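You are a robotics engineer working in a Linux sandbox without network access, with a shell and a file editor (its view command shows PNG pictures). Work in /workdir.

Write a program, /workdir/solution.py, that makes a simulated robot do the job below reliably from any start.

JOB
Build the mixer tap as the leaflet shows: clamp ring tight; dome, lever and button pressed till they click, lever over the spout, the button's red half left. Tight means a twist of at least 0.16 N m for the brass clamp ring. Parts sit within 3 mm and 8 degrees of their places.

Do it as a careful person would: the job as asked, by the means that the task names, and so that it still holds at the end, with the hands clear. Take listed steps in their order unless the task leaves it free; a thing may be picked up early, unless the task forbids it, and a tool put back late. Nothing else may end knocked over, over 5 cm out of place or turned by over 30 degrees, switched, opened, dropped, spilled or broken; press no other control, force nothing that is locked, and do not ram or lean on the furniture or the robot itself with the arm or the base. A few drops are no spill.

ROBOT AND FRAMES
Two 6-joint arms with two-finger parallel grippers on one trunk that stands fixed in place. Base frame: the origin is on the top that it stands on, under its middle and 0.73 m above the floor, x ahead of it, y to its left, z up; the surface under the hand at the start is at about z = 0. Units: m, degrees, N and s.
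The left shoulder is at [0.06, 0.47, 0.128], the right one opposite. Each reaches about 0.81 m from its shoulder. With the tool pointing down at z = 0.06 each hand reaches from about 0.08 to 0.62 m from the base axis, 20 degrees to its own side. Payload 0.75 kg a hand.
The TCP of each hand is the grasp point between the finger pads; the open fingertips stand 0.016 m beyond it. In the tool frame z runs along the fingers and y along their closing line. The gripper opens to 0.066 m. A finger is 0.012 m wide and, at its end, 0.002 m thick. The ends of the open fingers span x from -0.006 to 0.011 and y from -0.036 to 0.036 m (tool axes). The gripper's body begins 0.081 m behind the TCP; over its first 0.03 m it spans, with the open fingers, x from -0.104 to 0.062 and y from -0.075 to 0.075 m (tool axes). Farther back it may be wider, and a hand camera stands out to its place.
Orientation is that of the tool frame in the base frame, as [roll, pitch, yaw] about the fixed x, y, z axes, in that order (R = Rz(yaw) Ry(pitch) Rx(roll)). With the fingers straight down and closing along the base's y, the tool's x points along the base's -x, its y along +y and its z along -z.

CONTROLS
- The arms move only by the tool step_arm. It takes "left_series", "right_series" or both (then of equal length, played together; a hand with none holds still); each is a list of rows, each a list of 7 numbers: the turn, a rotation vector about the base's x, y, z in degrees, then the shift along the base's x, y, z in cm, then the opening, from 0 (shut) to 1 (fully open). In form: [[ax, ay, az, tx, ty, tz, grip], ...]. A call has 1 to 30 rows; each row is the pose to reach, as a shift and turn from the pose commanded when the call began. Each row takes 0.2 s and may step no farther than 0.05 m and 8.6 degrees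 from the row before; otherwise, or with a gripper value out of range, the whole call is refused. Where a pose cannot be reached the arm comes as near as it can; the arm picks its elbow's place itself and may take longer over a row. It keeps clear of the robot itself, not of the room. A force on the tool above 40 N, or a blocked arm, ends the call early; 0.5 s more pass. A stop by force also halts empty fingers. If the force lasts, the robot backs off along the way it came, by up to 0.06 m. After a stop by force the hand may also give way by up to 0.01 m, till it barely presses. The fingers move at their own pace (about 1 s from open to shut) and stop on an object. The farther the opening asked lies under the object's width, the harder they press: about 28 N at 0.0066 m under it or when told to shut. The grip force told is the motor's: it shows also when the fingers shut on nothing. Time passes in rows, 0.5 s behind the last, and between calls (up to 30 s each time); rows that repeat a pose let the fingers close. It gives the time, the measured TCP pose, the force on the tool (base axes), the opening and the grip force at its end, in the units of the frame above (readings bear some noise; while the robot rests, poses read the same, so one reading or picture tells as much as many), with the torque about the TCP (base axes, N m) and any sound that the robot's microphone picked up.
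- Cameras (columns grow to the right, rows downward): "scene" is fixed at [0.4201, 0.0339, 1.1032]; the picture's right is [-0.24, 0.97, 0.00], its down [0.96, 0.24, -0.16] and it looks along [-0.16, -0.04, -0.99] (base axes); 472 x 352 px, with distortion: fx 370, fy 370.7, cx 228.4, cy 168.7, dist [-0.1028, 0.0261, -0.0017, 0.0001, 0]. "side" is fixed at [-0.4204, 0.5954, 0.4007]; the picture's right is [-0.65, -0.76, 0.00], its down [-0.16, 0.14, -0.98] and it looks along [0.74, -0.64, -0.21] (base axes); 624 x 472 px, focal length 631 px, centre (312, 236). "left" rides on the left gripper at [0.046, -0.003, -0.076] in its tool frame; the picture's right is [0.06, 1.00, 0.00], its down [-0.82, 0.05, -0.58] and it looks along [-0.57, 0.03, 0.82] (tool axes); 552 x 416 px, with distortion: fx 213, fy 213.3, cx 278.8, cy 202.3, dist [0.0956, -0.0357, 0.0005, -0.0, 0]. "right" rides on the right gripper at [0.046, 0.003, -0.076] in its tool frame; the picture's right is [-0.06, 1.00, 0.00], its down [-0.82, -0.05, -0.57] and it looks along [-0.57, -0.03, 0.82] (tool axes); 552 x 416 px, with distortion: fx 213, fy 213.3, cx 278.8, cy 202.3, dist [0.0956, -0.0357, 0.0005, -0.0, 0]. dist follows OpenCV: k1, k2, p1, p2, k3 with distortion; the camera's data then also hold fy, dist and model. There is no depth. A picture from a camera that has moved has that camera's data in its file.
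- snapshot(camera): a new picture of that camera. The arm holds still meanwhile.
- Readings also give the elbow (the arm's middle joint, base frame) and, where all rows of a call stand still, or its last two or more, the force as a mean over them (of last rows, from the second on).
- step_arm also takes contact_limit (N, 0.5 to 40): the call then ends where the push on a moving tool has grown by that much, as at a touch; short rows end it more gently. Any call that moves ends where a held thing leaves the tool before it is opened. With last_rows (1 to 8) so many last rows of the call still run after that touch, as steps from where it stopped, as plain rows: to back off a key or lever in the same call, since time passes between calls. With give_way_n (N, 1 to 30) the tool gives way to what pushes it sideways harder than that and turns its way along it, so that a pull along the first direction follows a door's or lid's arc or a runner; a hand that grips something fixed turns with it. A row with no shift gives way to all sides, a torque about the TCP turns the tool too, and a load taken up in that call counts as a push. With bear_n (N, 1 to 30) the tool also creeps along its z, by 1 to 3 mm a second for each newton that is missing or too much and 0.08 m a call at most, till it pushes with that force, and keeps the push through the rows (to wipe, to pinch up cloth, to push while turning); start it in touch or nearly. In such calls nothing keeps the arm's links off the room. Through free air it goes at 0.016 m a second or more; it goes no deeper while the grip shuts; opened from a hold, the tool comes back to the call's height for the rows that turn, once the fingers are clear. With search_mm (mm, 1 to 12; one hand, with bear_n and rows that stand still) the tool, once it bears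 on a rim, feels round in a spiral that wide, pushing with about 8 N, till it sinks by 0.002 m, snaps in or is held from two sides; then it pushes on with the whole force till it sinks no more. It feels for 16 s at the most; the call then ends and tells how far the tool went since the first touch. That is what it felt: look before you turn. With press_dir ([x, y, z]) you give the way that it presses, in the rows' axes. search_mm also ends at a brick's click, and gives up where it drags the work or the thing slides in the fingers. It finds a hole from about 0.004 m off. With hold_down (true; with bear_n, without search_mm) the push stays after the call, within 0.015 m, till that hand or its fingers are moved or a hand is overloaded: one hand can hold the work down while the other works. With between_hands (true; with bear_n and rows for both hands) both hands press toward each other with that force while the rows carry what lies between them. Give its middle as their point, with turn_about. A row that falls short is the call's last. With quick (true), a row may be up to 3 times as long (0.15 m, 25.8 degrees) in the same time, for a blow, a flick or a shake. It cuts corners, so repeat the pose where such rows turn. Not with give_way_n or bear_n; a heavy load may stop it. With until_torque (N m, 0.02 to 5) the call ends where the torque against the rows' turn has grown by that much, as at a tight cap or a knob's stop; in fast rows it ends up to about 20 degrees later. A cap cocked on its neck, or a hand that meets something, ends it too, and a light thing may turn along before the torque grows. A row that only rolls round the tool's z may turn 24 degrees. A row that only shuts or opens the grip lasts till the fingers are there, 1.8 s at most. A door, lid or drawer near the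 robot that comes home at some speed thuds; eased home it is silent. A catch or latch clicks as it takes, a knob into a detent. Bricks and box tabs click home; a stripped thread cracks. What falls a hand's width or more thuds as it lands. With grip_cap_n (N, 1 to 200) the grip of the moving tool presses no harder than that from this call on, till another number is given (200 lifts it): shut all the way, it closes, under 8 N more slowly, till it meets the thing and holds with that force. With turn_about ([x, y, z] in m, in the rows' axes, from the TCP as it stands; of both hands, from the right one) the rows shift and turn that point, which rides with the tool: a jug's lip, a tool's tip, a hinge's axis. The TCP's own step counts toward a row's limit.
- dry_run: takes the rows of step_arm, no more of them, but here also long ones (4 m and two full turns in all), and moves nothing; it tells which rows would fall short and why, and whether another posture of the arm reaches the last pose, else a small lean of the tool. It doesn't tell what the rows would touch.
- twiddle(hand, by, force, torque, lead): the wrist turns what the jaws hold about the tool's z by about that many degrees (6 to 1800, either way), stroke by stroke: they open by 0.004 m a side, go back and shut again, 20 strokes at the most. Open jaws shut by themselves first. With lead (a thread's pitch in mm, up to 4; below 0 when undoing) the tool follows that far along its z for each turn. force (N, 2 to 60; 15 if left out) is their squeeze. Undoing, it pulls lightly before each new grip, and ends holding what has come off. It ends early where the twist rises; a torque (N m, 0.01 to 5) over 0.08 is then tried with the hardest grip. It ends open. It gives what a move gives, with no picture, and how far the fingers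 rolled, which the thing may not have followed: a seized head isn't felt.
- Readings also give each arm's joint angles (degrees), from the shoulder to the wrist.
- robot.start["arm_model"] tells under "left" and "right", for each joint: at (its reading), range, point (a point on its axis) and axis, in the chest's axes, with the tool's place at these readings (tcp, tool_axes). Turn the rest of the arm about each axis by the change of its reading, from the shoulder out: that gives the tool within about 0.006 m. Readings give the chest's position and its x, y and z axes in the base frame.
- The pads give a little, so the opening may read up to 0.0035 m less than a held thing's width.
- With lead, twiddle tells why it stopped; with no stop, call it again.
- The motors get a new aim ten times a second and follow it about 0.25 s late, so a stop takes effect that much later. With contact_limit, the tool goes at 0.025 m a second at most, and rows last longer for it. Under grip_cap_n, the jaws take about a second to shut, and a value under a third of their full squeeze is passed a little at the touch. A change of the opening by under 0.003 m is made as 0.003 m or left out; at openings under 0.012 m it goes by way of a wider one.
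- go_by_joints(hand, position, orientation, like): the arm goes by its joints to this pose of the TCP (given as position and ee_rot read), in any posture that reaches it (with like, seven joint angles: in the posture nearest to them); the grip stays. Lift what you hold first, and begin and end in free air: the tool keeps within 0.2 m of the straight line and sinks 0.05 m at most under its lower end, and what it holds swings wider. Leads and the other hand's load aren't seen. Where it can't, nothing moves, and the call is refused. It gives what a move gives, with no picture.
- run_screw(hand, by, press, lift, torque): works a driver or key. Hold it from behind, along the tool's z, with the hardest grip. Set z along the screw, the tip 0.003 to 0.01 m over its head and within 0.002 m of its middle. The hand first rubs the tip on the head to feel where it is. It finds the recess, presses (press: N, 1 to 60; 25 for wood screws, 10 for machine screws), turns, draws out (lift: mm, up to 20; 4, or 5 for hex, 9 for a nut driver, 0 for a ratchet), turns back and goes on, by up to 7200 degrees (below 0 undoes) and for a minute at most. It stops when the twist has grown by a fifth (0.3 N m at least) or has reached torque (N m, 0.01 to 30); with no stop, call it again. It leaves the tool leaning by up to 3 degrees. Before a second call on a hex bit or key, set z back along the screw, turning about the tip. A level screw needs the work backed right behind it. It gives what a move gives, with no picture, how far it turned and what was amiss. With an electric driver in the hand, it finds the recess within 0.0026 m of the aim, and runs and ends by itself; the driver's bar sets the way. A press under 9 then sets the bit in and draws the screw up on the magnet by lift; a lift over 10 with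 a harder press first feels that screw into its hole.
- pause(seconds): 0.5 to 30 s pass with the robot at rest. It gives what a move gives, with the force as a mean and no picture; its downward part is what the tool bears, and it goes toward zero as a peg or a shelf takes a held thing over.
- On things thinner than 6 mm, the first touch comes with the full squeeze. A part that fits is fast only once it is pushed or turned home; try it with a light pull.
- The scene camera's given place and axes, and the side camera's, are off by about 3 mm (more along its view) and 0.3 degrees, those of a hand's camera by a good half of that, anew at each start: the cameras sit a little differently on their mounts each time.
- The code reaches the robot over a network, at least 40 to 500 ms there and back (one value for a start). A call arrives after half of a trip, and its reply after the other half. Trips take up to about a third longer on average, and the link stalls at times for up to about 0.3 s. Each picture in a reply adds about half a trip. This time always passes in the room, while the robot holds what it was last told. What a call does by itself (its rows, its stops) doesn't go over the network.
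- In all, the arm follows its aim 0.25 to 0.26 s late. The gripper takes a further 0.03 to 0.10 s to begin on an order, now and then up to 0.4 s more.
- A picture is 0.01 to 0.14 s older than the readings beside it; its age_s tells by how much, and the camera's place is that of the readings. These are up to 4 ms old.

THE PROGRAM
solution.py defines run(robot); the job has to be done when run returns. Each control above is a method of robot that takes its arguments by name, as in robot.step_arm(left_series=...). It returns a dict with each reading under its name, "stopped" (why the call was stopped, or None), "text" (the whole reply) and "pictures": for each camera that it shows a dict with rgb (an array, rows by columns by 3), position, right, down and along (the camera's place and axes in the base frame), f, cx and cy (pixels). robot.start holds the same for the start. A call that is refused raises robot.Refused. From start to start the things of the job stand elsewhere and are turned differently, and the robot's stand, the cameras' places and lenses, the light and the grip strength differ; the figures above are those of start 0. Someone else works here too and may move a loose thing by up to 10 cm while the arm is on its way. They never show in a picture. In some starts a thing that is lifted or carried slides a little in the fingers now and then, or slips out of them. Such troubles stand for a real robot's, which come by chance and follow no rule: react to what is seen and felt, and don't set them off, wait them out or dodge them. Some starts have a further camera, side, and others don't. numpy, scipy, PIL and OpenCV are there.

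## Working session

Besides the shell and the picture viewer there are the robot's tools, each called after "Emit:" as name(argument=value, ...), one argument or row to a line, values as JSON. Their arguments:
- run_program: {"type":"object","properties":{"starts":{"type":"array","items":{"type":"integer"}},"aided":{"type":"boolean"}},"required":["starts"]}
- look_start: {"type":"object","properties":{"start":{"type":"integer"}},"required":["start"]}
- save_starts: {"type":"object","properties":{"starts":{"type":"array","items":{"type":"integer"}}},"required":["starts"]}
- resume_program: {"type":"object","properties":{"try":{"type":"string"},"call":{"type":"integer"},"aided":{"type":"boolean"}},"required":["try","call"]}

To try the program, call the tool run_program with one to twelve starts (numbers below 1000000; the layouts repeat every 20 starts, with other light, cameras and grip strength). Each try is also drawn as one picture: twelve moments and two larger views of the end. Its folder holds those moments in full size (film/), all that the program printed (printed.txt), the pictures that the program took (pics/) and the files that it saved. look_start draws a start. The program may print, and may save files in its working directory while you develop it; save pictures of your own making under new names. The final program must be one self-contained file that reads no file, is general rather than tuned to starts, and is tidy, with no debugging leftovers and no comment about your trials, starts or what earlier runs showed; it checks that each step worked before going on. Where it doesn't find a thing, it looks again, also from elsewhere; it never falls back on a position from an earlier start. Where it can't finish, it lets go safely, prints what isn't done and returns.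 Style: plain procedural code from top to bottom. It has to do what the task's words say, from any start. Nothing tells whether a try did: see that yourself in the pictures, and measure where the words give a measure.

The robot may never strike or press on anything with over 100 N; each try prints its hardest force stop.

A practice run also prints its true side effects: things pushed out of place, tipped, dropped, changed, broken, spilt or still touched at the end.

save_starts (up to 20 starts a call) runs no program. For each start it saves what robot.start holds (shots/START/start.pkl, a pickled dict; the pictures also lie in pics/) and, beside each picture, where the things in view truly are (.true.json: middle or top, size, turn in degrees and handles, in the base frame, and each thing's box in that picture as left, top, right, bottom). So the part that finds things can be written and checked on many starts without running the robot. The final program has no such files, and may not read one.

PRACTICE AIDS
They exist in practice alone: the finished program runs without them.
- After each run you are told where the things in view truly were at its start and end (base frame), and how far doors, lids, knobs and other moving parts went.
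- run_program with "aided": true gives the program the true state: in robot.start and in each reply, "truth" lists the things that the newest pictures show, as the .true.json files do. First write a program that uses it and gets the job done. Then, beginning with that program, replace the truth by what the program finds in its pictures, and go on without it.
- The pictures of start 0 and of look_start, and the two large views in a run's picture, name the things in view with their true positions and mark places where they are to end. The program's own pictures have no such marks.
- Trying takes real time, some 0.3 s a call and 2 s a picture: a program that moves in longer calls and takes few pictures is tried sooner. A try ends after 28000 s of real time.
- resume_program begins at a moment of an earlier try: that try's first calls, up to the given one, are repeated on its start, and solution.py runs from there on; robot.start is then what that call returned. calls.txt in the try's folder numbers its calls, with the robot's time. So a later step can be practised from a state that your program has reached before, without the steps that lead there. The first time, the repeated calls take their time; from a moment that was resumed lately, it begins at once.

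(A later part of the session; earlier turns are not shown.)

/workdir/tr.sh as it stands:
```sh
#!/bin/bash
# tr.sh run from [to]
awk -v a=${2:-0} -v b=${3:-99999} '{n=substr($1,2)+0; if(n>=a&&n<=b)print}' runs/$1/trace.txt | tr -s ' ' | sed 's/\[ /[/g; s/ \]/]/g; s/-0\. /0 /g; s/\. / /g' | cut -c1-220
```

Emit:
run_program(
  starts=[1,6,8,14,15,12],
  aided=true,
)

```text
start 1: the program crashed; ended at 548 s after 416 calls; force stops 0; side effects: mt button is still touched; picture: runs/014_start1/film.png
truly, at the start (base frame, m): rubber foot seal middle [0.534, 0.051, 0.004], turned 113.0 degrees; tap cartridge middle [0.348, 0.382, 0.031], turned 97.0 degrees; red limiter ring middle [0.075, 0.178, 0.005], turned 116.0 degrees; pop-up waste rod middle [0.465, -0.15, 0.049], turned -90.0 degrees; brass clamp ring middle [0.298, 0.276, 0.01], turned -21.0 degrees; chrome dome middle [0.318, -0.115, 0.018], turned 9.0 degrees; tap lever middle [0.466, -0.287, 0.015], turned 71.0 degrees; hot and cold button middle [0.473, -0.094, 0.007], turned -167.0 degrees; mixer tap leaflet middle [0.68, 0.062, 0.133], turned -92.0 degrees
truly, at the end (base frame, m): rubber foot seal middle [0.385, 0.05, 0.086], turned 105.0 degrees; tap cartridge middle [0.386, 0.05, 0.121], turned -92.0 degrees; red limiter ring middle [0.385, 0.051, 0.139], turned 152.0 degrees; pop-up waste rod middle [0.465, -0.15, 0.049], turned -90.0 degrees; brass clamp ring middle [0.385, 0.05, 0.116], turned -21.0 degrees; chrome dome middle [0.385, 0.05, 0.118], turned 27.0 degrees; tap lever middle [0.437, -0.301, 0.015], turned 61.0 degrees; hot and cold button middle [0.471, -0.096, 0.045], turned -168.0 degrees; mixer tap leaflet middle [0.68, 0.062, 0.133], turned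 -92.0 degrees
SETBACK limiter ring it has moved
SETBACK lever it is not in the fingers
SETBACK lever it is not in the fingers
SETBACK lever it is not in the fingers
SETBACK lever it is not in the fingers
SETBACK lever it is not in the fingers
Traceback (most recent call last):
  File "solution.py", line 1163, in run
    try: main(Spy(robot))
         ~~~~^^^^^^^^^^^^
  File "solution.py", line 1203, in main
    try: fit(room,name);break
         ~~~^^^^^^^^^^^
  File "solution.py", line 1116, in fit
    goal[:2, 3] = apply(room["places"][GUIDES[name][0]], [0, 0, GUIDES[name][1]])[:2]
                        ~~~~~~~~~~~~~~^^^^^^^^^^^^^^^^^
KeyError: 'lever'

start 6: the program ran to its end; ended at 175 s after 169 calls; force stops 0; side effects: mt seal is still touched; picture: runs/014_start6/film.png
truly, at the start (base frame, m): rubber foot seal middle [0.238, 0.424, 0.004], turned 43.0 degrees; tap cartridge middle [0.253, 0.278, 0.031], turned 7.0 degrees; red limiter ring middle [0.23, 0.216, 0.005], turned 20.0 degrees; pop-up waste rod middle [0.265, -0.15, 0.049], turned -90.0 degrees; brass clamp ring middle [0.316, 0.006, 0.01], turned -116.0 degrees; chrome dome middle [-0.082, -0.077, 0.018], turned 41.0 degrees; tap lever middle [0.204, -0.343, 0.015], turned 42.0 degrees; hot and cold button middle [0.072, -0.226, 0.007], turned -122.0 degrees; mixer tap leaflet middle [0.481, 0.087, 0.133], turned -90.0 degrees
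truly, at the end (base frame, m): rubber foot seal middle [0.186, 0.048, 0.12], turned -15.0 degrees; tap cartridge middle [0.253, 0.278, 0.031], turned 7.0 degrees; red limiter ring middle [0.23, 0.216, 0.005], turned 20.0 degrees; pop-up waste rod middle [0.265, -0.15, 0.049], turned -90.0 degrees; brass clamp ring middle [0.316, 0.006, 0.01], turned -116.0 degrees; chrome dome middle [-0.082, -0.077, 0.018], turned 41.0 degrees; tap lever middle [0.204, -0.343, 0.015], turned 42.0 degrees; hot and cold button middle [0.072, -0.226, 0.007], turned -122.0 degrees; mixer tap leaflet middle [0.481, 0.087, 0.133], turned -90.0 degrees
SETBACK foot seal it does not go in

start 8: the program ran to its end; ended at 654 s after 450 calls; force stops 0; side effects: none; picture: runs/014_start8/film.png
truly, at the start (base frame, m): rubber foot seal middle [0.295, 0.281, 0.004], turned 111.0 degrees; tap cartridge middle [0.453, 0.263, 0.031], turned -80.0 degrees; red limiter ring middle [0.045, 0.224, 0.005], turned -145.0 degrees; pop-up waste rod middle [0.415, -0.1, 0.049], turned -90.0 degrees; brass clamp ring middle [0.383, 0.277, 0.01], turned 3.0 degrees; chrome dome middle [0.128, -0.033, 0.018], turned 70.0 degrees; tap lever middle [0.265, -0.251, 0.015], turned -33.0 degrees; hot and cold button middle [0.307, -0.112, 0.007], turned 126.0 degrees
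truly, at the end (base frame, m): rubber foot seal middle [0.335, 0.1, 0.086], turned 94.0 degrees; tap cartridge middle [0.336, 0.1, 0.121], turned -87.0 degrees; red limiter ring middle [0.335, 0.099, 0.138], turned -146.0 degrees; pop-up waste rod middle [0.385, 0.1, 0.063], turned 174.0 degrees; brass clamp ring middle [0.335, 0.1, 0.116], turned -42.0 degrees; chrome dome middle [0.335, 0.1, 0.118], turned 11.0 degrees; tap lever middle [0.304, 0.101, 0.15], turned -93.0 degrees; hot and cold button middle [0.335, 0.1, 0.166], turned -89.0 degrees; mixer tap leaflet middle [0.635, 0.103, 0.133], turned -86.0 degrees

start 14: the program ran to its end; ended at 697 s after 596 calls; force stops 2, the hardest at 40 N; side effects: none; picture: runs/014_start14/film.png
truly, at the start (base frame, m): rubber foot seal middle [0.498, -0.075, 0.004], turned 147.0 degrees; tap cartridge middle [0.242, 0.243, 0.031], turned 107.0 degrees; red limiter ring middle [0.172, -0.024, 0.005], turned -90.0 degrees; pop-up waste rod middle [0.465, -0.25, 0.049], turned -90.0 degrees; brass clamp ring middle [0.395, 0.358, 0.01], turned -75.0 degrees; chrome dome middle [0.22, -0.257, 0.018], turned 171.0 degrees; tap lever middle [0.396, -0.327, 0.015], turned 101.0 degrees; hot and cold button middle [0.318, -0.192, 0.007], turned 139.0 degrees; mixer tap leaflet middle [0.664, -0.015, 0.133], turned -93.0 degrees
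truly, at the end (base frame, m): rubber foot seal middle [0.385, -0.05, 0.103], turned -170.0 degrees; tap cartridge middle [0.395, -0.128, 0.049], turned -92.0 degrees; red limiter ring middle [0.381, -0.048, 0.112], turned -90.0 degrees; pop-up waste rod middle [0.435, -0.05, 0.063], turned -130.0 degrees; brass clamp ring middle [0.385, -0.05, 0.116], turned -138.0 degrees; chrome dome middle [0.385, -0.05, 0.118], turned 172.0 degrees; tap lever middle [0.335, -0.099, 0.033], turned -91.0 degrees; hot and cold button middle [0.387, -0.046, 0.119], turned -60.0 degrees; mixer tap leaflet middle [0.664, -0.015, 0.133], turned -93.0 degrees
SETBACK cartridge it is not in the fingers
SETBACK lever stopped in row 1 (right hand): the force on the to
SETBACK lever it is not in the fingers
SETBACK lever stopped in row 1 (right hand): the force on the to
SETBACK lever stopped in row 3 (right hand): the held thing left

start 15: the program ran to its end; ended at 533 s after 409 calls; force stops 0; side effects: mt limiter is still touched; picture: runs/014_start15/film.png
truly, at the start (base frame, m): rubber foot seal middle [0.128, 0.239, 0.004], turned 116.0 degrees; tap cartridge middle [0.048, 0.079, 0.031], turned -130.0 degrees; red limiter ring middle [0.137, 0.146, 0.005], turned 43.0 degrees; pop-up waste rod middle [0.365, -0.1, 0.049], turned -90.0 degrees; brass clamp ring middle [0.33, 0.295, 0.01], turned -44.0 degrees; chrome dome middle [0.187, -0.116, 0.018], turned -126.0 degrees; tap lever middle [0.295, -0.28, 0.015], turned -11.0 degrees; hot and cold button middle [0.332, -0.048, 0.007], turned 146.0 degrees; mixer tap leaflet middle [0.588, 0.137, 0.133], turned -91.0 degrees
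truly, at the end (base frame, m): rubber foot seal middle [0.285, 0.1, 0.091], turned 130.0 degrees; tap cartridge middle [0.287, 0.1, 0.126], turned -94.0 degrees; red limiter ring middle [0.286, 0.098, 0.159], turned -17.0 degrees; pop-up waste rod middle [0.365, -0.1, 0.049], turned -90.0 degrees; brass clamp ring middle [0.285, 0.1, 0.121], turned -37.0 degrees; chrome dome middle [0.285, 0.1, 0.121], turned -127.0 degrees; tap lever middle [0.295, -0.28, 0.015], turned -11.0 degrees; hot and cold button middle [0.332, -0.048, 0.007], turned 146.0 degrees; mixer tap leaflet middle [0.588, 0.137, 0.133], turned -91.0 degrees
SETBACK dome stopped in row 4 (left hand): the held thing left 
SETBACK dome it has moved
SETBACK limiter ring it does not go in

start 12: the program ran to its end; ended at 768 s after 579 calls; force stops 0; side effects: none; picture: runs/014_start12/film.png
truly, at the start (base frame, m): rubber foot seal middle [0.14, 0.31, 0.004], turned -37.0 degrees; tap cartridge middle [0.103, 0.171, 0.031], turned 163.0 degrees; red limiter ring middle [0.339, -0.05, 0.005], turned -127.0 degrees; pop-up waste rod middle [0.315, -0.2, 0.049], turned -90.0 degrees; brass clamp ring middle [0.215, 0.228, 0.01], turned 176.0 degrees; chrome dome middle [0.048, -0.184, 0.018], turned 79.0 degrees; tap lever middle [0.221, -0.41, 0.015], turned 19.0 degrees; hot and cold button middle [0.316, -0.23, 0.007], turned 8.0 degrees; mixer tap leaflet middle [0.519, 0.045, 0.133], turned -89.0 degrees
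truly, at the end (base frame, m): rubber foot seal middle [0.235, 0.0, 0.086], turned -67.0 degrees; tap cartridge middle [0.236, 0.0, 0.121], turned -90.0 degrees; red limiter ring middle [0.236, 0.0, 0.138], turned -36.0 degrees; pop-up waste rod middle [0.285, 0.0, 0.063], turned -135.0 degrees; brass clamp ring middle [0.235, 0.0, 0.116], turned 146.0 degrees; chrome dome middle [0.235, 0.0, 0.118], turned 65.0 degrees; tap lever middle [0.204, 0.001, 0.15], turned -93.0 degrees; hot and cold button middle [0.235, 0.0, 0.166], turned -100.0 degrees; mixer tap leaflet middle [0.519, 0.045, 0.133], turned -89.0 degrees
```

```bash
cd /workdir; ./tr.sh 014_start1 | grep -A5 -m1 'locate lever' | cut -c1-120; echo; ./tr.sh 014_start6 0 100 | cut -c1-120; echo; ./tr.sh 014_start14 | grep -A9 -m1 'locate cartr' | cut -c1-120; echo;  ./tr.sh 014_start15 0 135 | cut -c1-120; echo; ./tr.sh 014_start12 | grep -A19 -m1 'locate button' | cut -c1-120
```

```text
[332] locate lever [0.466, -0.287, 0.015] 71.0 0
[332] plan right 3.448 lean 25.0 yaws -124.0 75.0
[334] sight 0.4113 ERR [-0.1 0.3 -0.2] yaw -2 | true [51.7 -326.9 0.] tilt 0
[338] sight 0.4561 ERR [-0.9 -1 0.1] yaw -1 | true [51.7 -326.9 0.] tilt 0
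[340] SETBACK lever it is not in the fingers
[346] locate lever [0.465, -0.288, 0.015] 58.0 0

[32] locate foot seal [0.238, 0.424, 0.004] 43.0 0
[32] plan left 0.41 lean 0.0 yaws -15.0 -75.0
[34] sight 0.5714 ERR [1.7 -0.2 0.1] yaw 0 | true [53 374 0.] tilt 0
[37] sight 0.5786 ERR [1.9 0.1 0.2] yaw 0 | true [53 374 0.] tilt 0
[42] held 0.4672 [0.9 -0.2 0.7 -0.1 -0.4 -0.] ERR [2.5 -0.9 -0.4] yaw 0 | true [55 375 47.] tilt 1
[44] held 0.5036 [-0.2 -0.7 1 0.1 -0.1 0.] ERR [-0.6 0.6 -0.5] yaw 0 | true [0 -2 131.] tilt 0
[48] held 0.4672 [0.5 -0.3 1.2 -0.2 -0.2 0.] ERR [0.1 0.4 0.2] yaw 0 | true [0 1 116.5] tilt 1
[57] held 0.35 [0.1 0.5 2.7 -0.2 0 -0.] ERR [0.4 1.4 1.4] yaw 0 | true [0 1 111.5] tilt 2
[57] dip 0.1113 6.5
[60] held 0.5036 [-0.1 -0.7 1.1 -0.1 -0.1 -0.] ERR [-0.7 0.4 -0.3] yaw 0 | true [0 -1 116.5] tilt 1
[69] held 0.5072 [-0.5 -0.5 1.6 -0.1 -0.2 -0.] ERR [-0.7 0.2 0.1] yaw 0 | true [-1 0 111.5] tilt 1
[69] dip 0.1116 6.0
[72] held 0.4526 [0.5 -0.3 1.3 -0.1 0 -0.] ERR [0 0.6 0.3] yaw 0 | true [2 0 116.] tilt 0
[81] held 0.4818 [-0.1 -0.7 1.1 -0.4 -0.1 -0.] ERR [0 -0.1 -0.5] yaw 0 | true [1 -2 111.5] tilt 2
[81] dip 0.1109 4.2
[85] held 0.4599 [0.2 -0.5 1.3 -0.2 -0.2 0.] ERR [-0.6 0.4 -0.3] yaw 0 | true [2 -1 118.] tilt 2
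[92] held 0.529 [-0.4 -0.5 1.7 -0.5 -0.2 -0.] ERR [-0.4 0.5 -0.] yaw 0 | true [-1 0 111.5] tilt 1
[92] dip 0.1115 5.2
[95] held 0.5401 [-0.2 -0.7 1.2 -0.5 -0.1 -0.] ERR [-1 -0.6 -0.4] yaw 0 | true [1 0 116.5] tilt 2

[69] locate cartridge [0.242, 0.243, 0.031] 107.0 0
[69] plan left 3.7436 lean 31.0 yaws 107.0 -90.0
[71] sight 0.7804 ERR [0.2 0.3 0.1] yaw -1 | true [-141.6 293.4 0.] tilt 0
[74] sight 0.7541 ERR [0.1 0.4 0.1] yaw -1 | true [-141.6 293.4 0.] tilt 0
[77] SETBACK cartridge it is not in the fingers
[83] locate cartridge [0.236, 0.27, 0.031] 116.0 0
[83] plan left 3.9416 lean 25.0 yaws -64.0 90.0
[85] sight 0.8859 ERR [0.7 -0.7 0.1] yaw 1 | true [-147.7 320.7 0.] tilt 0
[87] sight 0.9127 ERR [0.6 -0.9 0.1] yaw -0 | true [-147.7 320.7 0.] tilt 0
[98] held 0.3095 [0 0.7 -0.2 0.9 0.2 0.] ERR [2.7 -5.4 0.5] yaw -0 | true [-150.7 325.7 43.5] tilt 1

[32] locate foot seal [0.128, 0.239, 0.004] 116.0 0
[32] plan left 0.4102 lean 0.0 yaws -75.0 -60.0
[34] sight 0.6763 ERR [0.1 1.1 0.1] yaw 0 | true [-157 139 0.] tilt 0
[36] sight 0.6475 ERR [0.2 1 0.1] yaw 0 | true [-157 139 0.] tilt 0
[42] held 0.5373 [0 -0.3 -0.8 -0.4 -0.1 0.] ERR [0.9 0.4 -1.8] yaw 0 | true [-158 138 46.] tilt 1
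[45] held 0.4776 [0.1 0 -0.6 0 -0.1 0.] ERR [0.2 0.1 -0.9] yaw 0 | true [3 -1 134.5] tilt 1
[48] held 0.5373 [0.2 0 -0.6 -0.1 0 -0.] ERR [-0.1 -0.3 -0.9] yaw 0 | true [0 1 119.] tilt 2
[55] held 0.5075 [0 -0.1 -0.4 -0.2 -0.2 -0.] ERR [0.7 0 -0.9] yaw 0 | true [-1 0 110.] tilt 2
[55] dip 0.1094 6.7
[60] seated 0.8058 [-0.1 1 3.5 -0.2 -0.3 0.] ERR [-0.2 0.1 2.5] yaw 0 | true [0 1 110.] tilt 2
[60] seated 0.4 [0.4 -0.1 0 -0.1 -0.1 -0.] ERR [0.4 -1.1 -1.] yaw 0 | true [0 1 110.] tilt 2
[62] locate cartridge [0.048, 0.079, 0.031] -130.0 0
[62] plan left 1.0008 lean 10.0 yaws 50.0 90.0
[64] sight 0.7437 ERR [-0.2 1 -0.] yaw 2 | true [-238.1 -20 0.] tilt 0
[66] sight 0.6848 ERR [0.4 1.1 -0.] yaw -1 | true [-238.1 -20 0.] tilt 0
[74] held 0.7333 [-0.4 -0.1 -1.5 0.6 0 -0.] ERR [0.3 0.6 -1.3] yaw 0 | true [-238.1 -22 44.] tilt 0
[77] held 0.6134 [-0.2 -1.1 -2.3 -0.7 0.3 -0.] ERR [-0.6 0 -0.9] yaw 0 | true [0.5 -1 138.5] tilt 0
[80] held 0.62 [-0.1 -1 -2.1 -0.5 0 0.] ERR [0 0 -0.9] yaw -0 | true [0.5 -1 128.5] tilt 1
[100] held 0.4977 [1.9 -1.9 2.3 -1.9 -2.1 -0.] ERR [1.5 3.2 1.3] yaw -0 | true [-0.5 2 98.] tilt 6
[100] dip 0.0992 -2.0
[103] sunk 0.1003
[106] seated 0.7319 [0 -0.1 6.9 -1.6 2.6 1.] ERR [-0.1 0.8 -1.6] yaw 1 | true [1.5 0 98.5] tilt 4
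[106] seated 0.4659 [1.1 1.2 0 -0.4 0.8 0.8] ERR [0 1.4 -8.5] yaw 1 | true [1.5 0 98.5] tilt 4
[108] locate clamp ring [0.33, 0.295, 0.01] -44.0 0
[108] plan left 0.6614 lean 0.0 yaws -30.0 -135.0
[110] sight 0.8 ERR [2.2 0 0.2] yaw 0 | true [45 195 0.] tilt 0
[113] sight 0.7267 ERR [2.2 0.1 0.3] yaw 0 | true [45 195 0.] tilt 0
[118] held 0.7927 [0.1 0 2.2 -0.7 -1 0.] ERR [1.1 0.9 2.] yaw 0 | true [47 193 45.] tilt 0
[121] held 0.7073 [0 0.1 2.3 -0.3 0.6 -0.] ERR [-0.3 0.5 0.8] yaw 0 | true [2 2 170.5] tilt 1
[124] held 0.6446 [-0.1 0.2 2.3 1 -1.6 0.] ERR [-0.8 -0.1 1.] yaw 0 | true [2 2 124.5] tilt 1

[484] locate button [0.316, -0.23, 0.007] 8.0 0
[484] plan right 4.5769 lean 10.0 yaws 98.0 -0.0
[486] sight 0.708 ERR [0.1 0.6 0.] yaw -1 | true [81 -230 0.] tilt 0
[488] sight 0.6726 ERR [-0.1 0.6 0.1] yaw -0 | true [81 -230 0.] tilt 0
[500] held 0.7736 [0.2 0 -1.7 -0.1 0 -0.4] ERR [-0.1 0.6 -1.8] yaw -1 | true [80 -230 44.] tilt 0
[503] held 0.7619 [-0.1 -0.2 -1.9 0.2 0.4 0.1] ERR [1.7 -1.3 -1.8] yaw 1 | true [-3 2 188.] tilt 0
[507] held 0.7619 [-0.1 -0.2 -1.9 0.2 0.4 -0.3] ERR [2.1 -0.6 -1.7] yaw 0 | true [-2 0 169.5] tilt 2
[522] held 0.7429 [-0.1 -0.2 -1.9 0.1 0.4 -0.3] ERR [1.7 -1.4 -1.6] yaw 0 | true [-1 2 164.5] tilt 2
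[522] dip 0.1629 6.1
[525] plan right 0.2559 lean 10.0 yaws 75.0 75.0
[535] >> step_arm heard: snap
[536] pressed 0.1612 1
[538] seated 0.6972 [0 -0.4 -1 0 0.2 -3.4] ERR [0.1 -0.4 -0.] yaw 7 | true [0 0 159.] tilt 0
[538] seated 0.6972 [-0.1 -0.8 0 0 0 -3.7] ERR [-0.1 -0.8 1.] yaw 6 | true [0 0 159.] tilt 0
[540] locate waste rod [0.315, -0.2, 0.049] -90.0 0
[540] plan right 1.3545 lean 0.0 yaws 45.0 -0.0
[542] sight 0.5934 ERR [-1.4 -0.1 -0.] yaw 0 | true [80 -200 4.] tilt 0
[544] sight 0.3871 ERR [-0.5 -0.5 -0.] yaw 0 | true [80 -200 4.] tilt 0
[554] held 0.8947 [-1.2 -1.9 -1.8 -1.3 0.8 -0.] ERR [-0.7 -1.5 -2.1] yaw 0 | true [79 -200 49.] tilt 0
[556] held 0.6559 [-1.3 -0.2 -1.4 -0.1 0.8 0.] ERR [0.1 -0.7 -1.5] yaw 0 | true [49 1 86.] tilt 2
```

```bash
cd /workdir && ls . dev runs | head -120 && wc -l dev/* && cat dev/a_core.py
```

```text
.:
V.pkl
ba0.py
ba1.py
dev
dims.py
ed.py
fing.py
fit0.py
fr.py
fr2.py
fr3.py
geo.py
lg.py
m1.py
mk.sh
mont.py
old
pics
runs
shots
solution.py
start0
sv.py
t1.py
tr.sh
ut.py
v

dev:
a_core.py
b_model.py
c_motion.py
d_plan.py
g_steps.py
m1.py
z_dbg.py

runs:
002_start0
003_start0
003_start4
004_start0
004_start1
004_start13
005_start17
006_start18
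007_start1
007_start2
008_start12
009_start32
010_start32
011_start2
011_start22
012_start2
013_start0
013_start2
014_start1
014_start12
014_start14
014_start15
014_start6
014_start8
  526 dev/a_core.py
  142 dev/b_model.py
   53 dev/c_motion.py
  159 dev/d_plan.py
  243 dev/g_steps.py
   38 dev/m1.py
   50 dev/z_dbg.py
 1211 total
"""Builds the mixer tap: seal, cartridge, clamp ring, dome, limiter ring, lever, button, rod.

Lengths are in metres and poses are 4 x 4 matrices. Each arm first calibrates itself against the
tap's board, so that a "pose" below is where the hand truly is, not where its motors read it.
"""
import cv2
import numpy as np
from scipy import ndimage
from scipy.spatial.transform import Rotation

MM = 0.001
DEG = np.pi / 180
DOWN = np.diag([-1.0, 1.0, -1.0, 1.0])


class Setback(Exception):
    """A step went wrong in a way that calls for looking again and starting it afresh."""


# ---------------------------------------------------------------- geometry

def shift(x=0.0, y=0.0, z=0.0):
    pose = np.eye(4)
    pose[:3, 3] = x, y, z
    return pose


def turn(vector):
    pose = np.eye(4)
    pose[:3, :3] = cv2.Rodrigues(np.array(vector, float))[0]
    return pose


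def spin(angle):
    return turn([0, 0, angle])


def inverse(pose):
    return np.linalg.inv(pose)


def apply(pose, points):
    return np.asarray(points) @ pose[:3, :3].T + pose[:3, 3]


def nudged(pose, step):
    """The pose shifted by step[:3] and turned about its own origin by step[3:]."""
    out = turn(step[3:]) @ pose
    out[:3, 3] = pose[:3, 3] + step[:3]
    return out


def difference(pose, start):
    """The step that nudges start into pose."""
    vector = Rotation.from_matrix(pose[:3, :3] @ start[:3, :3].T).as_rotvec()
    return np.r_[pose[:3, 3] - start[:3, 3], vector]


def wrapped(angle, period=2 * np.pi):
    return (angle + period / 2) % period - period / 2


def heading(pose):
    """The turn about the vertical, of an upright part or of a hand that points down."""
    return np.arctan2(-pose[0, 1], pose[1, 1])


def tilt(pose):
    return np.arccos(np.clip(pose[2, 2], -1, 1))


def raised(pose, rise):
    return shift(0, 0, rise) @ pose


def at_height(pose, height):
    return raised(pose, height - pose[2, 3])


def apart(pose, other):
    return np.hypot(*(pose - other)[:2, 3])


def hand_down(point, yaw):
    return shift(*point) @ spin(yaw) @ DOWN


# ---------------------------------------------------------------- the arms' kinematics

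JOINTS = [0, 1, 3, 4, 5, 6]
PLAY = np.array([0.15, 0.55, 0.42, 0.2, 0.2, 0.2]) * DEG   # how far a moving joint trails its aim
STIFFNESS = np.array([43.0, 265.0, 227.0, 10.0, 37.0, 10.4])   # N m per radian
TOUCH = 4.0   # a push above this, in N, is more than friction
# What an arm calibrates, with the spread expected: joint offsets (6), bending of shoulder and
# elbow (2), the camera's place on the hand (6), and the arm's x, y and turn about the tap (3).
SPREAD = np.r_[np.array([0.5, 0.4, 0.6, 1.5, 1.5, 2.5, 0.3, 0.3]) * DEG,
               [2 * MM] * 3, [0.2 * DEG] * 3, 6 * MM, 6 * MM, 1.0 * DEG]


def new_arm(robot, name, tap):
    start = robot.start
    model = start["arm_model"][name]
    chest = np.array(start["chest position"])
    axes = np.array(model["axis"], float)[JOINTS]
    home = shift(*(chest + model["tcp"]))
    home[:3, :3] = Rotation.from_matrix(np.array(model["tool_axes"]).T).as_matrix()
    arm = dict(robot=robot, name=name, side=1 if name == "left" else -1, home=home,
               axes=axes / np.linalg.norm(axes, axis=1)[:, None],
               points=np.array(model["point"])[JOINTS] + chest,
               at=np.array(model["at"])[JOINTS] * DEG,
               limits=np.array(model["range"])[JOINTS] * DEG,
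               lag=np.zeros(6), grip=1.0, fix=np.zeros(len(SPREAD)), doubt=np.diag(SPREAD ** 2),
               tap=tap, clicks=0, held=None, parked=False)
    take_readings(arm, start)
    arm["mount"] = inverse(arm["read"]) @ stated_pose(start["pictures"][name])
    return arm


def take_readings(arm, reply):
    name = arm["name"]
    arm["read"] = shift(*reply[name + "_position"])
    arm["read"][:3, :3] = Rotation.from_euler("xyz", reply[name + "_ee_rot"], degrees=True).as_matrix()
    arm["joints"] = np.array(reply[name + "_joint angles"])[JOINTS] * DEG
    arm["width"] = reply[name + "_width"]
    arm["push"] = reply[name + "_contact_force"][2]
    arm["twist"] = reply[name + "_torque"][2]
    heard = str(reply.get("heard") or "")
    arm["clicks"] += heard.count("snap") + heard.count("click") - heard.count("pop")


def forward(arm, joints):
    """The tool's pose at these joint angles, and its Jacobian."""
    chain, axes, points = np.eye(4), [], []
    for axis, point, angle in zip(arm["axes"], arm["points"], joints - arm["at"]):
        axes.append(chain[:3, :3] @ axis)
        points.append(apply(chain, point))
        link = turn(axis * angle)
        link[:3, 3] = point - link[:3, :3] @ point
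        chain = chain @ link
    tool = chain @ arm["home"]
    return tool, np.hstack([np.cross(axes, tool[:3, 3] - points), axes]).T


def solve_joints(arm, pose, joints):
    """The joint angles for a pose, found from a guess; None where there are none."""
    for _ in range(25):
        tool, jacobian = forward(arm, joints)
        error = difference(pose, tool)
        if np.abs(error).max() < 1e-5:
            return joints
        step = np.linalg.solve(jacobian.T @ jacobian + 1e-7 * np.eye(6), jacobian.T @ error)
        joints = joints + step * min(1.0, 0.5 / np.abs(step).max())
    return None


def reach_out(joints):
    """How level the upper arm and the forearm lie, which is what bends them."""
    return np.sin(joints[1] + 11.3 * DEG), np.sin(joints[1] + joints[2])


def joint_error(joints, fix):
    upper, fore = reach_out(joints)
    return fix[:6] + [0, fix[6] * upper, fix[7] * fore, 0, 0, 0]


def sag(joints):
    upper, fore = reach_out(joints)
    return np.array([0, 0.8 * upper + 0.45 * fore, 0.45 * fore, 0, 0, 0]) * DEG


def footing(arm, fix):
    """How the arm as a whole stands off its nominal place."""
    return nudged(arm["tap"], np.r_[fix[14:16], 0, 0, 0, fix[16]]) @ inverse(arm["tap"])


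def true_pose(arm, read=None, joints=None, fix=None):
    """Where the tool truly is at a reading (the newest, if none is given)."""
    read = arm["read"] if read is None else read
    joints = arm["joints"] if joints is None else joints
    fix = arm["fix"] if fix is None else fix
    bent = forward(arm, joints + joint_error(joints, fix))[0]
    return footing(arm, fix) @ bent @ inverse(forward(arm, joints)[0]) @ read


def to_wrist(arm, pose):
    return apply(pose, [0, 0, -0.2]) - arm["points"][1]


def bearing(arm, point):
    """The direction of a point from the shoulder, which is the hand's yaw at no roll."""
    return np.arctan2(point[1] - arm["points"][1][1], point[0] - arm["points"][1][0])


def joints_for(arm, pose, margin=2 * DEG):
    """The joint readings that put the tool truly at this pose; None if it is out of reach."""
    pose = inverse(footing(arm, arm["fix"])) @ pose
    away = to_wrist(arm, pose)
    swing = -arm["side"] * np.arctan2(away[1], away[0])
    roll = wrapped(swing + arm["side"] * heading(pose))
    joints = solve_joints(arm, pose, np.array([swing, 0.4, 1.2, 0.0, 1.55, roll]))
    if joints is None:
        return None
    joints = joints - joint_error(joints, arm["fix"])
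    joints[5] = wrapped(joints[5])
    low, high = arm["limits"].T
    return joints if np.all(joints > low + margin) and np.all(joints < high - margin) else None


# ---------------------------------------------------------------- moving

def play_rows(arm, steps, **options):
    """Sends steps (shift and turn from the present aim); False if the twist asked for ends them."""
    rows = [[*map(float, step[3:] / DEG), *map(float, step[:3] * 100), float(arm["grip"])]
            for step in np.array(steps, float)]
    reply = arm["robot"].step_arm(**{arm["name"] + "_series": rows}, **options)
    take_readings(arm, reply)
    stop = reply["stopped"] or ("out of reach" if "out of reach" in reply["text"] else None)
    if stop:
        arm["lag"] = np.zeros(6)
        if "until_torque" not in options:
            raise Setback(stop)
    return not stop


def fine_joints(arm):
    """The joint angles worked out from the pose, which is read more finely than they are."""
    joints = solve_joints(arm, arm["read"], arm["joints"])
    return arm["joints"] if joints is None else joints


def way_between(arm, first, last, count):
    """Poses from one posture to another, on an arc round the shoulder."""
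    centre = arm["points"][0] * [1, 1, 0]
    ends = np.array([forward(arm, joints)[0][:3, 3] for joints in (first, last)]) - centre
    radii = np.hypot(ends[:, 0], ends[:, 1])
    angles = np.unwrap(np.arctan2(ends[:, 1], ends[:, 0]))
    poses = []
    for part in np.linspace(0, 1, count + 1):
        blend = np.array([1 - part, part])
        radius, angle = blend @ radii, blend @ angles
        pose = forward(arm, blend @ [first, last])[0]
        pose[:3, 3] = centre + [radius * np.cos(angle), radius * np.sin(angle), blend @ ends[:, 2]]
        poses.append(pose)
    return poses


def drive(arm, goal, pace=0.03, load=0.0, **options):
    """Takes the joints to these readings, aiming past them by their play, their sag and what
    they yield to a downward push of load newtons."""
    before = fine_joints(arm)
    moving = (np.abs(goal - before) > 0.04 * DEG) | (load > 0)
    first = before + arm["lag"] - sag(before)
    beyond = -load * forward(arm, goal)[1][2] / STIFFNESS if load else PLAY * np.sign(goal - before)
    last = np.where(moving, goal + beyond - sag(goal), first)
    rough = way_between(arm, first, last, 8)
    legs = np.array([difference(b, a) for a, b in zip(rough, rough[1:])])
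    count = 1 + int(8 * max(np.linalg.norm(legs[:, :3], axis=1).max() / pace,
                            np.linalg.norm(legs[:, 3:], axis=1).max() / (8 * DEG)))
    poses = way_between(arm, first, last, count)
    for begin in range(0, count, 30):
        if not play_rows(arm, [difference(pose, poses[begin]) for pose in poses[begin + 1:begin + 31]], **options):
            return False
    after = fine_joints(arm)
    arm["lag"] = last + sag(after) - after
    if load == 0 and arm["push"] < TOUCH:
        trailing = PLAY * np.sign(after - before)
        arm["lag"] = np.where(np.abs(after - before) > 2 * DEG,
                              np.clip(arm["lag"], trailing - 0.1 * DEG, trailing + 0.1 * DEG),
                              np.clip(arm["lag"], -PLAY - 0.1 * DEG, PLAY + 0.1 * DEG))
    return True


def move(arm, pose, pace=0.03, load=0.0):
    goal = joints_for(arm, pose)
    if goal is None:
        raise Setback("out of reach")
    drive(arm, goal, pace, load)


def ease_off(arm):
    """Aims the joints at where they are, so that the hand presses on nothing."""
    for _ in range(3):
        aim = fine_joints(arm) - sag(arm["joints"])
        pose, jacobian = forward(arm, aim)
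        step = difference(pose, forward(arm, aim + arm["lag"])[0])
        play_rows(arm, [step / 3, step * 2 / 3, step])
        if arm["push"] < TOUCH:
            break
        arm["lag"] = -arm["push"] * jacobian[2] / STIFFNESS
    arm["lag"] = np.zeros(6)


def set_grip(arm, width, **options):
    arm["grip"] = float(np.clip(width / 0.066, 0, 1))
    play_rows(arm, np.zeros((2, 6)), **options)


# ---------------------------------------------------------------- cameras

def stated_pose(picture):
    pose = shift(*picture["position"])
    axes = np.array([picture["right"], picture["down"], picture["along"]], float)
    pose[:3, :3] = Rotation.from_matrix(axes.T).as_matrix()
    return pose


def as_view(picture):
    return dict(rgb=np.asarray(picture["rgb"], np.float32), pose=stated_pose(picture),
                focal=np.array([picture["f"], picture.get("fy", picture["f"])]),
                centre=np.array([picture["cx"], picture["cy"]]) - 0.5,
                dist=np.array(picture.get("dist", np.zeros(5)), float))


def camera_pose(arm, view, fix):
    return true_pose(arm, view["read"], view["joints"], fix) @ nudged(arm["mount"], fix[8:14])


def hand_view(arm, picture):
    view = as_view(picture)
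    view.update(read=view["pose"] @ inverse(arm["mount"]), joints=arm["joints"], width=arm["width"])
    place_view(arm, view)
    return view


def place_view(arm, view, pose=None):
    view["pose"] = camera_pose(arm, view, arm["fix"]) if pose is None else pose
    view["tool"] = view["pose"] @ inverse(nudged(arm["mount"], arm["fix"][8:14]))


def look(arm):
    return hand_view(arm, arm["robot"].snapshot(camera=arm["name"])["pictures"][arm["name"]])


def project(view, points, pose=None):
    """The pixels of points; far outside the picture for those that the lens cannot see."""
    local = apply(inverse(view["pose"] if pose is None else pose), points)
    depth = np.maximum(local[..., 2], 1e-6)
    x, y = local[..., 0] / depth, local[..., 1] / depth
    k1, k2, p1, p2, k3 = view["dist"]
    square = np.minimum(x * x + y * y, 3.0)
    gain = 1 + square * (k1 + square * (k2 + square * k3))
    bent = np.stack([x * gain + 2 * p1 * x * y + p2 * (square + 2 * x * x),
                     y * gain + 2 * p2 * x * y + p1 * (square + 2 * y * y)], -1)
    return np.where((square < 3.0)[..., None], bent * view["focal"] + view["centre"], -999.0)


def sight_lines(view, pixels):
    (fx, fy), (cx, cy) = view["focal"], view["centre"]
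    matrix = np.array([[fx, 0, cx], [0, fy, cy], [0, 0, 1]])
    flat = cv2.undistortPoints(np.array(pixels, float).reshape(-1, 1, 2), matrix, view["dist"])[:, 0]
    return np.c_[flat, np.ones(len(flat))] @ view["pose"][:3, :3].T


def on_level(view, pixels, height):
    lines, origin = sight_lines(view, pixels), view["pose"][:3, 3]
    return origin + lines * (height - origin[2]) / lines[:, 2:]


def sample(image, pixels):
    """The image's values at a two-dimensional array of pixels; NaN outside it."""
    pixels = pixels.astype(np.float32)
    return cv2.remap(image, pixels[..., 0], pixels[..., 1], cv2.INTER_LINEAR,
                     borderMode=cv2.BORDER_CONSTANT, borderValue=(np.nan,) * 3)


def edge_normals(view, points, tangents, pose=None):
    pixels = project(view, points, pose)
    along = project(view, points + 1e-4 * tangents, pose) - pixels
    along /= np.linalg.norm(along, axis=1)[:, None] + 1e-12
    return pixels, np.c_[along[:, 1], -along[:, 0]]


def profiles(image, pixels, normals, reach):
    """The image along each normal, in steps of half a pixel."""
    offsets = np.arange(-reach, reach + 0.1, 0.5)
    spots = pixels[:, None] + offsets[:, None] * normals[:, None]
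    aside = np.c_[-normals[:, 1], normals[:, 0]][:, None]
    return offsets, sum(sample(image, spots + k * aside) for k in (-1, 0, 1)) / 3


def peaks(offsets, strength):
    """Where each profile is strongest, to a fraction of a step, and how strong."""
    best = np.clip(strength.argmax(1), 1, len(offsets) - 2)
    a, b, c = (strength[np.arange(len(best)), best + k] for k in (-1, 0, 1))
    return offsets[best] + 0.5 * np.clip(0.5 * (a - c) / np.minimum(a - 2 * b + c, -1e-9), -1, 1), b


def robust_step(slopes, errors, noise, reach, prior, so_far):
    """A least-squares step that disregards stray edges; also its information and residuals."""
    step = np.zeros(slopes.shape[1])
    for scale in reach * np.array([0.6, 0.4, 0.25, 0.18, 0.18]):
        weights = (1 + ((errors - slopes @ step) / max(scale, 0.6)) ** 2) ** -2.0 / noise ** 2
        information = slopes.T @ (slopes * weights[:, None])
        step = np.linalg.solve(information + prior, slopes.T @ (weights * errors) - prior @ so_far)
    return step, information, errors - slopes @ step


def segment(a, b, count):
    a, b = np.array(a, float), np.array(b, float)
    parts = (np.arange(count) + 0.5) / count
    return np.c_[a + parts[:, None] * (b - a), np.tile((b - a) / np.linalg.norm(b - a), (count, 1))]


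# ---------------------------------------------------------------- calibration on the tap's board

# The tap's frame lies on its axis at table height, with the spout along -x.
BOARD_X, BOARD_Y, BOARD_TOP = (-0.105, 0.065), (-0.1, 0.1), 0.018


def board_outline(eye):
    """Points and tangents of the board's outline as seen from eye, in the tap's frame."""
    (x0, x1), (y0, y1) = BOARD_X, BOARD_Y
    sides = [((x0, y0), (x1, y0), eye[1] > y0), ((x1, y0), (x1, y1), eye[0] < x1),
             ((x1, y1), (x0, y1), eye[1] < y1), ((x0, y1), (x0, y0), eye[0] > x0)]
    edges = np.vstack([segment([*a, BOARD_TOP * top], [*b, BOARD_TOP * top], 55) for a, b, top in sides])
    return edges[:, :3], edges[:, 3:]


def warmth(rgb):
    return (rgb[..., 0] - rgb[..., 2]) / (rgb[..., 0] + rgb[..., 2] + 30)


def fit_board(view, guess, doubt):
    """The camera's pose in the tap's frame from the board's edges, the information in them, the
    pull that they exert against the guess, and how many edge points agree."""
    pose, prior = guess, np.linalg.inv(doubt)
    for stage, reach in enumerate([None, 7, 4, 3]):
        points, tangents = board_outline(pose[:3, 3])
        pixels, normals = edge_normals(view, points, tangents, pose)
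        slopes = np.stack([((project(view, points, nudged(pose, step)) - pixels) * normals).sum(1) / 1e-6
                           for step in 1e-6 * np.eye(6)], 1)
        reach = reach or 40
        offsets, colour = profiles(view["rgb"], pixels, normals, reach + 4)
        warm = warmth(ndimage.uniform_filter1d(np.nan_to_num(colour), 3, 1))
        light = colour[..., :2].mean(2)
        strength = np.nan_to_num(ndimage.gaussian_filter1d(light, 1.5, 1, order=1))
        strength *= ((np.roll(warm, -6, 1) > 0.13) & (np.roll(warm, 6, 1) < np.roll(warm, -6, 1) - 0.17)
                     & (np.roll(colour[..., 2], 5, 1) > 0.42 * np.roll(colour[..., 2], -5, 1))
                     & (np.abs(offsets) <= reach))
        if stage == 0:
            broad = ndimage.gaussian_filter1d(np.clip(strength, 0, 2), 4, 1)
            tries = np.random.default_rng(0).multivariate_normal(np.zeros(6), 2 * doubt, 4000)
            index = np.clip(np.rint((tries @ slopes.T - offsets[0]) * 2), 0, len(offsets) - 1).astype(int)
            pose = nudged(pose, tries[broad[np.arange(len(points)), index].sum(1).argmax()])
            continue
        errors, height = peaks(offsets, strength)
        seen = height > 1
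        step, information, left = robust_step(slopes[seen], errors[seen], 0.6, reach, prior,
                                              difference(pose, guess))
        pose = nudged(pose, step)
    return pose, information, prior @ difference(pose, guess), int((np.abs(left) < 0.7).sum())


JITTER = np.diag(np.r_[[0.35 * MM] * 3, [0.1 * DEG] * 3] ** 2)   # what calibration leaves unexplained


def camera_at_tap(arm, view, fix):
    """The camera's pose in the tap's frame by the calibration, and its slopes."""
    def pose_at(values):
        return inverse(arm["tap"]) @ camera_pose(arm, view, values)
    pose = pose_at(fix)
    return pose, np.array([difference(pose_at(fix + step), pose) for step in 1e-5 * np.eye(len(fix))]).T / 1e-5


def learn(arm, slopes, information, pull):
    """A Kalman update of the arm's calibration."""
    arm["doubt"] = np.linalg.inv(np.linalg.inv(arm["doubt"]) + slopes.T @ information @ slopes)
    arm["fix"] = arm["fix"] + arm["doubt"] @ slopes.T @ pull


def sight_board(arm, view, slack=1.0, calibrate=True):
    """Places the view by the board in it and improves the calibration; False if it is not seen."""
    guess, slopes = camera_at_tap(arm, view, arm["fix"])
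    pose, information, pull, count = fit_board(view, guess, slopes @ arm["doubt"] @ slopes.T + JITTER * slack ** 2)
    if count < 35:
        return False
    if calibrate:
        soften = np.linalg.inv(np.eye(6) + information @ JITTER)
        learn(arm, slopes, soften @ information, soften @ (information @ difference(pose, guess) + pull))
    place_view(arm, view, arm["tap"] @ pose)
    return True


# The outline of the shut finger on the tool's +y side, as its camera sees it.
FINGER = np.array([[15.6, 17.6, -20], [8.5, 0.3, 16.6], [-1.4, -0.1, 15.6], [-20, 5.2, -35]]) * MM
FINGERTIP = 0.016   # beyond the TCP


def finger_corners(width):
    return [(FINGER + [0, width / 2, 0]) * [1, side, 1] for side in (1, -1)]


def sight_fingers(arm, view):
    """Calibrates the camera's place on the hand by the fingers' outline."""
    one, other = finger_corners(view["width"])
    edges = np.vstack([segment(a, b, count)[1:-1] for corners in (one, other[::-1])
                       for a, b, count in zip(corners, corners[1:], (14, 7, 14))])
    guess = pose = nudged(arm["mount"], arm["fix"][8:14])
    prior = np.linalg.inv(arm["doubt"][8:14, 8:14])
    for reach in (25, 10, 4, 3):
        pixels, normals = edge_normals(view, edges[:, :3], edges[:, 3:], pose)
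        slopes = np.stack([((project(view, edges[:, :3], nudged(pose, step)) - pixels) * normals).sum(1) / 1e-6
                           for step in 1e-6 * np.eye(6)], 1)
        offsets, light = profiles(view["rgb"].mean(2), pixels, normals, reach + 3)
        strength = -np.nan_to_num(ndimage.gaussian_filter1d(light, 1.5, 1, order=1))
        errors, height = peaks(offsets, strength * (np.roll(light, -5, 1) < 50) * (np.abs(offsets) <= reach))
        seen = height > 1.5
        step, information, left = robust_step(slopes[seen], errors[seen], 0.7, reach, prior, difference(pose, guess))
        pose = nudged(pose, step)
    if (np.abs(left) < 0.7).sum() < 35:
        return False
    learn(arm, np.eye(len(SPREAD))[8:14], information, (information + prior) @ difference(pose, guess))
    return True


def behind_fingers(view, pixels):
    """Which pixels of a hand's picture the fingers cover."""
    covered = np.zeros(pixels.shape[:-1], bool)
    for side, corners in zip((1, -1), finger_corners(view["width"])):
        outline = project(view, apply(view["tool"], corners))
        inside = np.ones_like(covered)
        for a, b in zip(outline, outline[1:]):
            inward = side * np.array([b[1] - a[1], a[0] - b[0]]) / np.linalg.norm(b - a)
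            inside &= (pixels - a) @ inward > -2.5
        covered |= inside
    return covered
```

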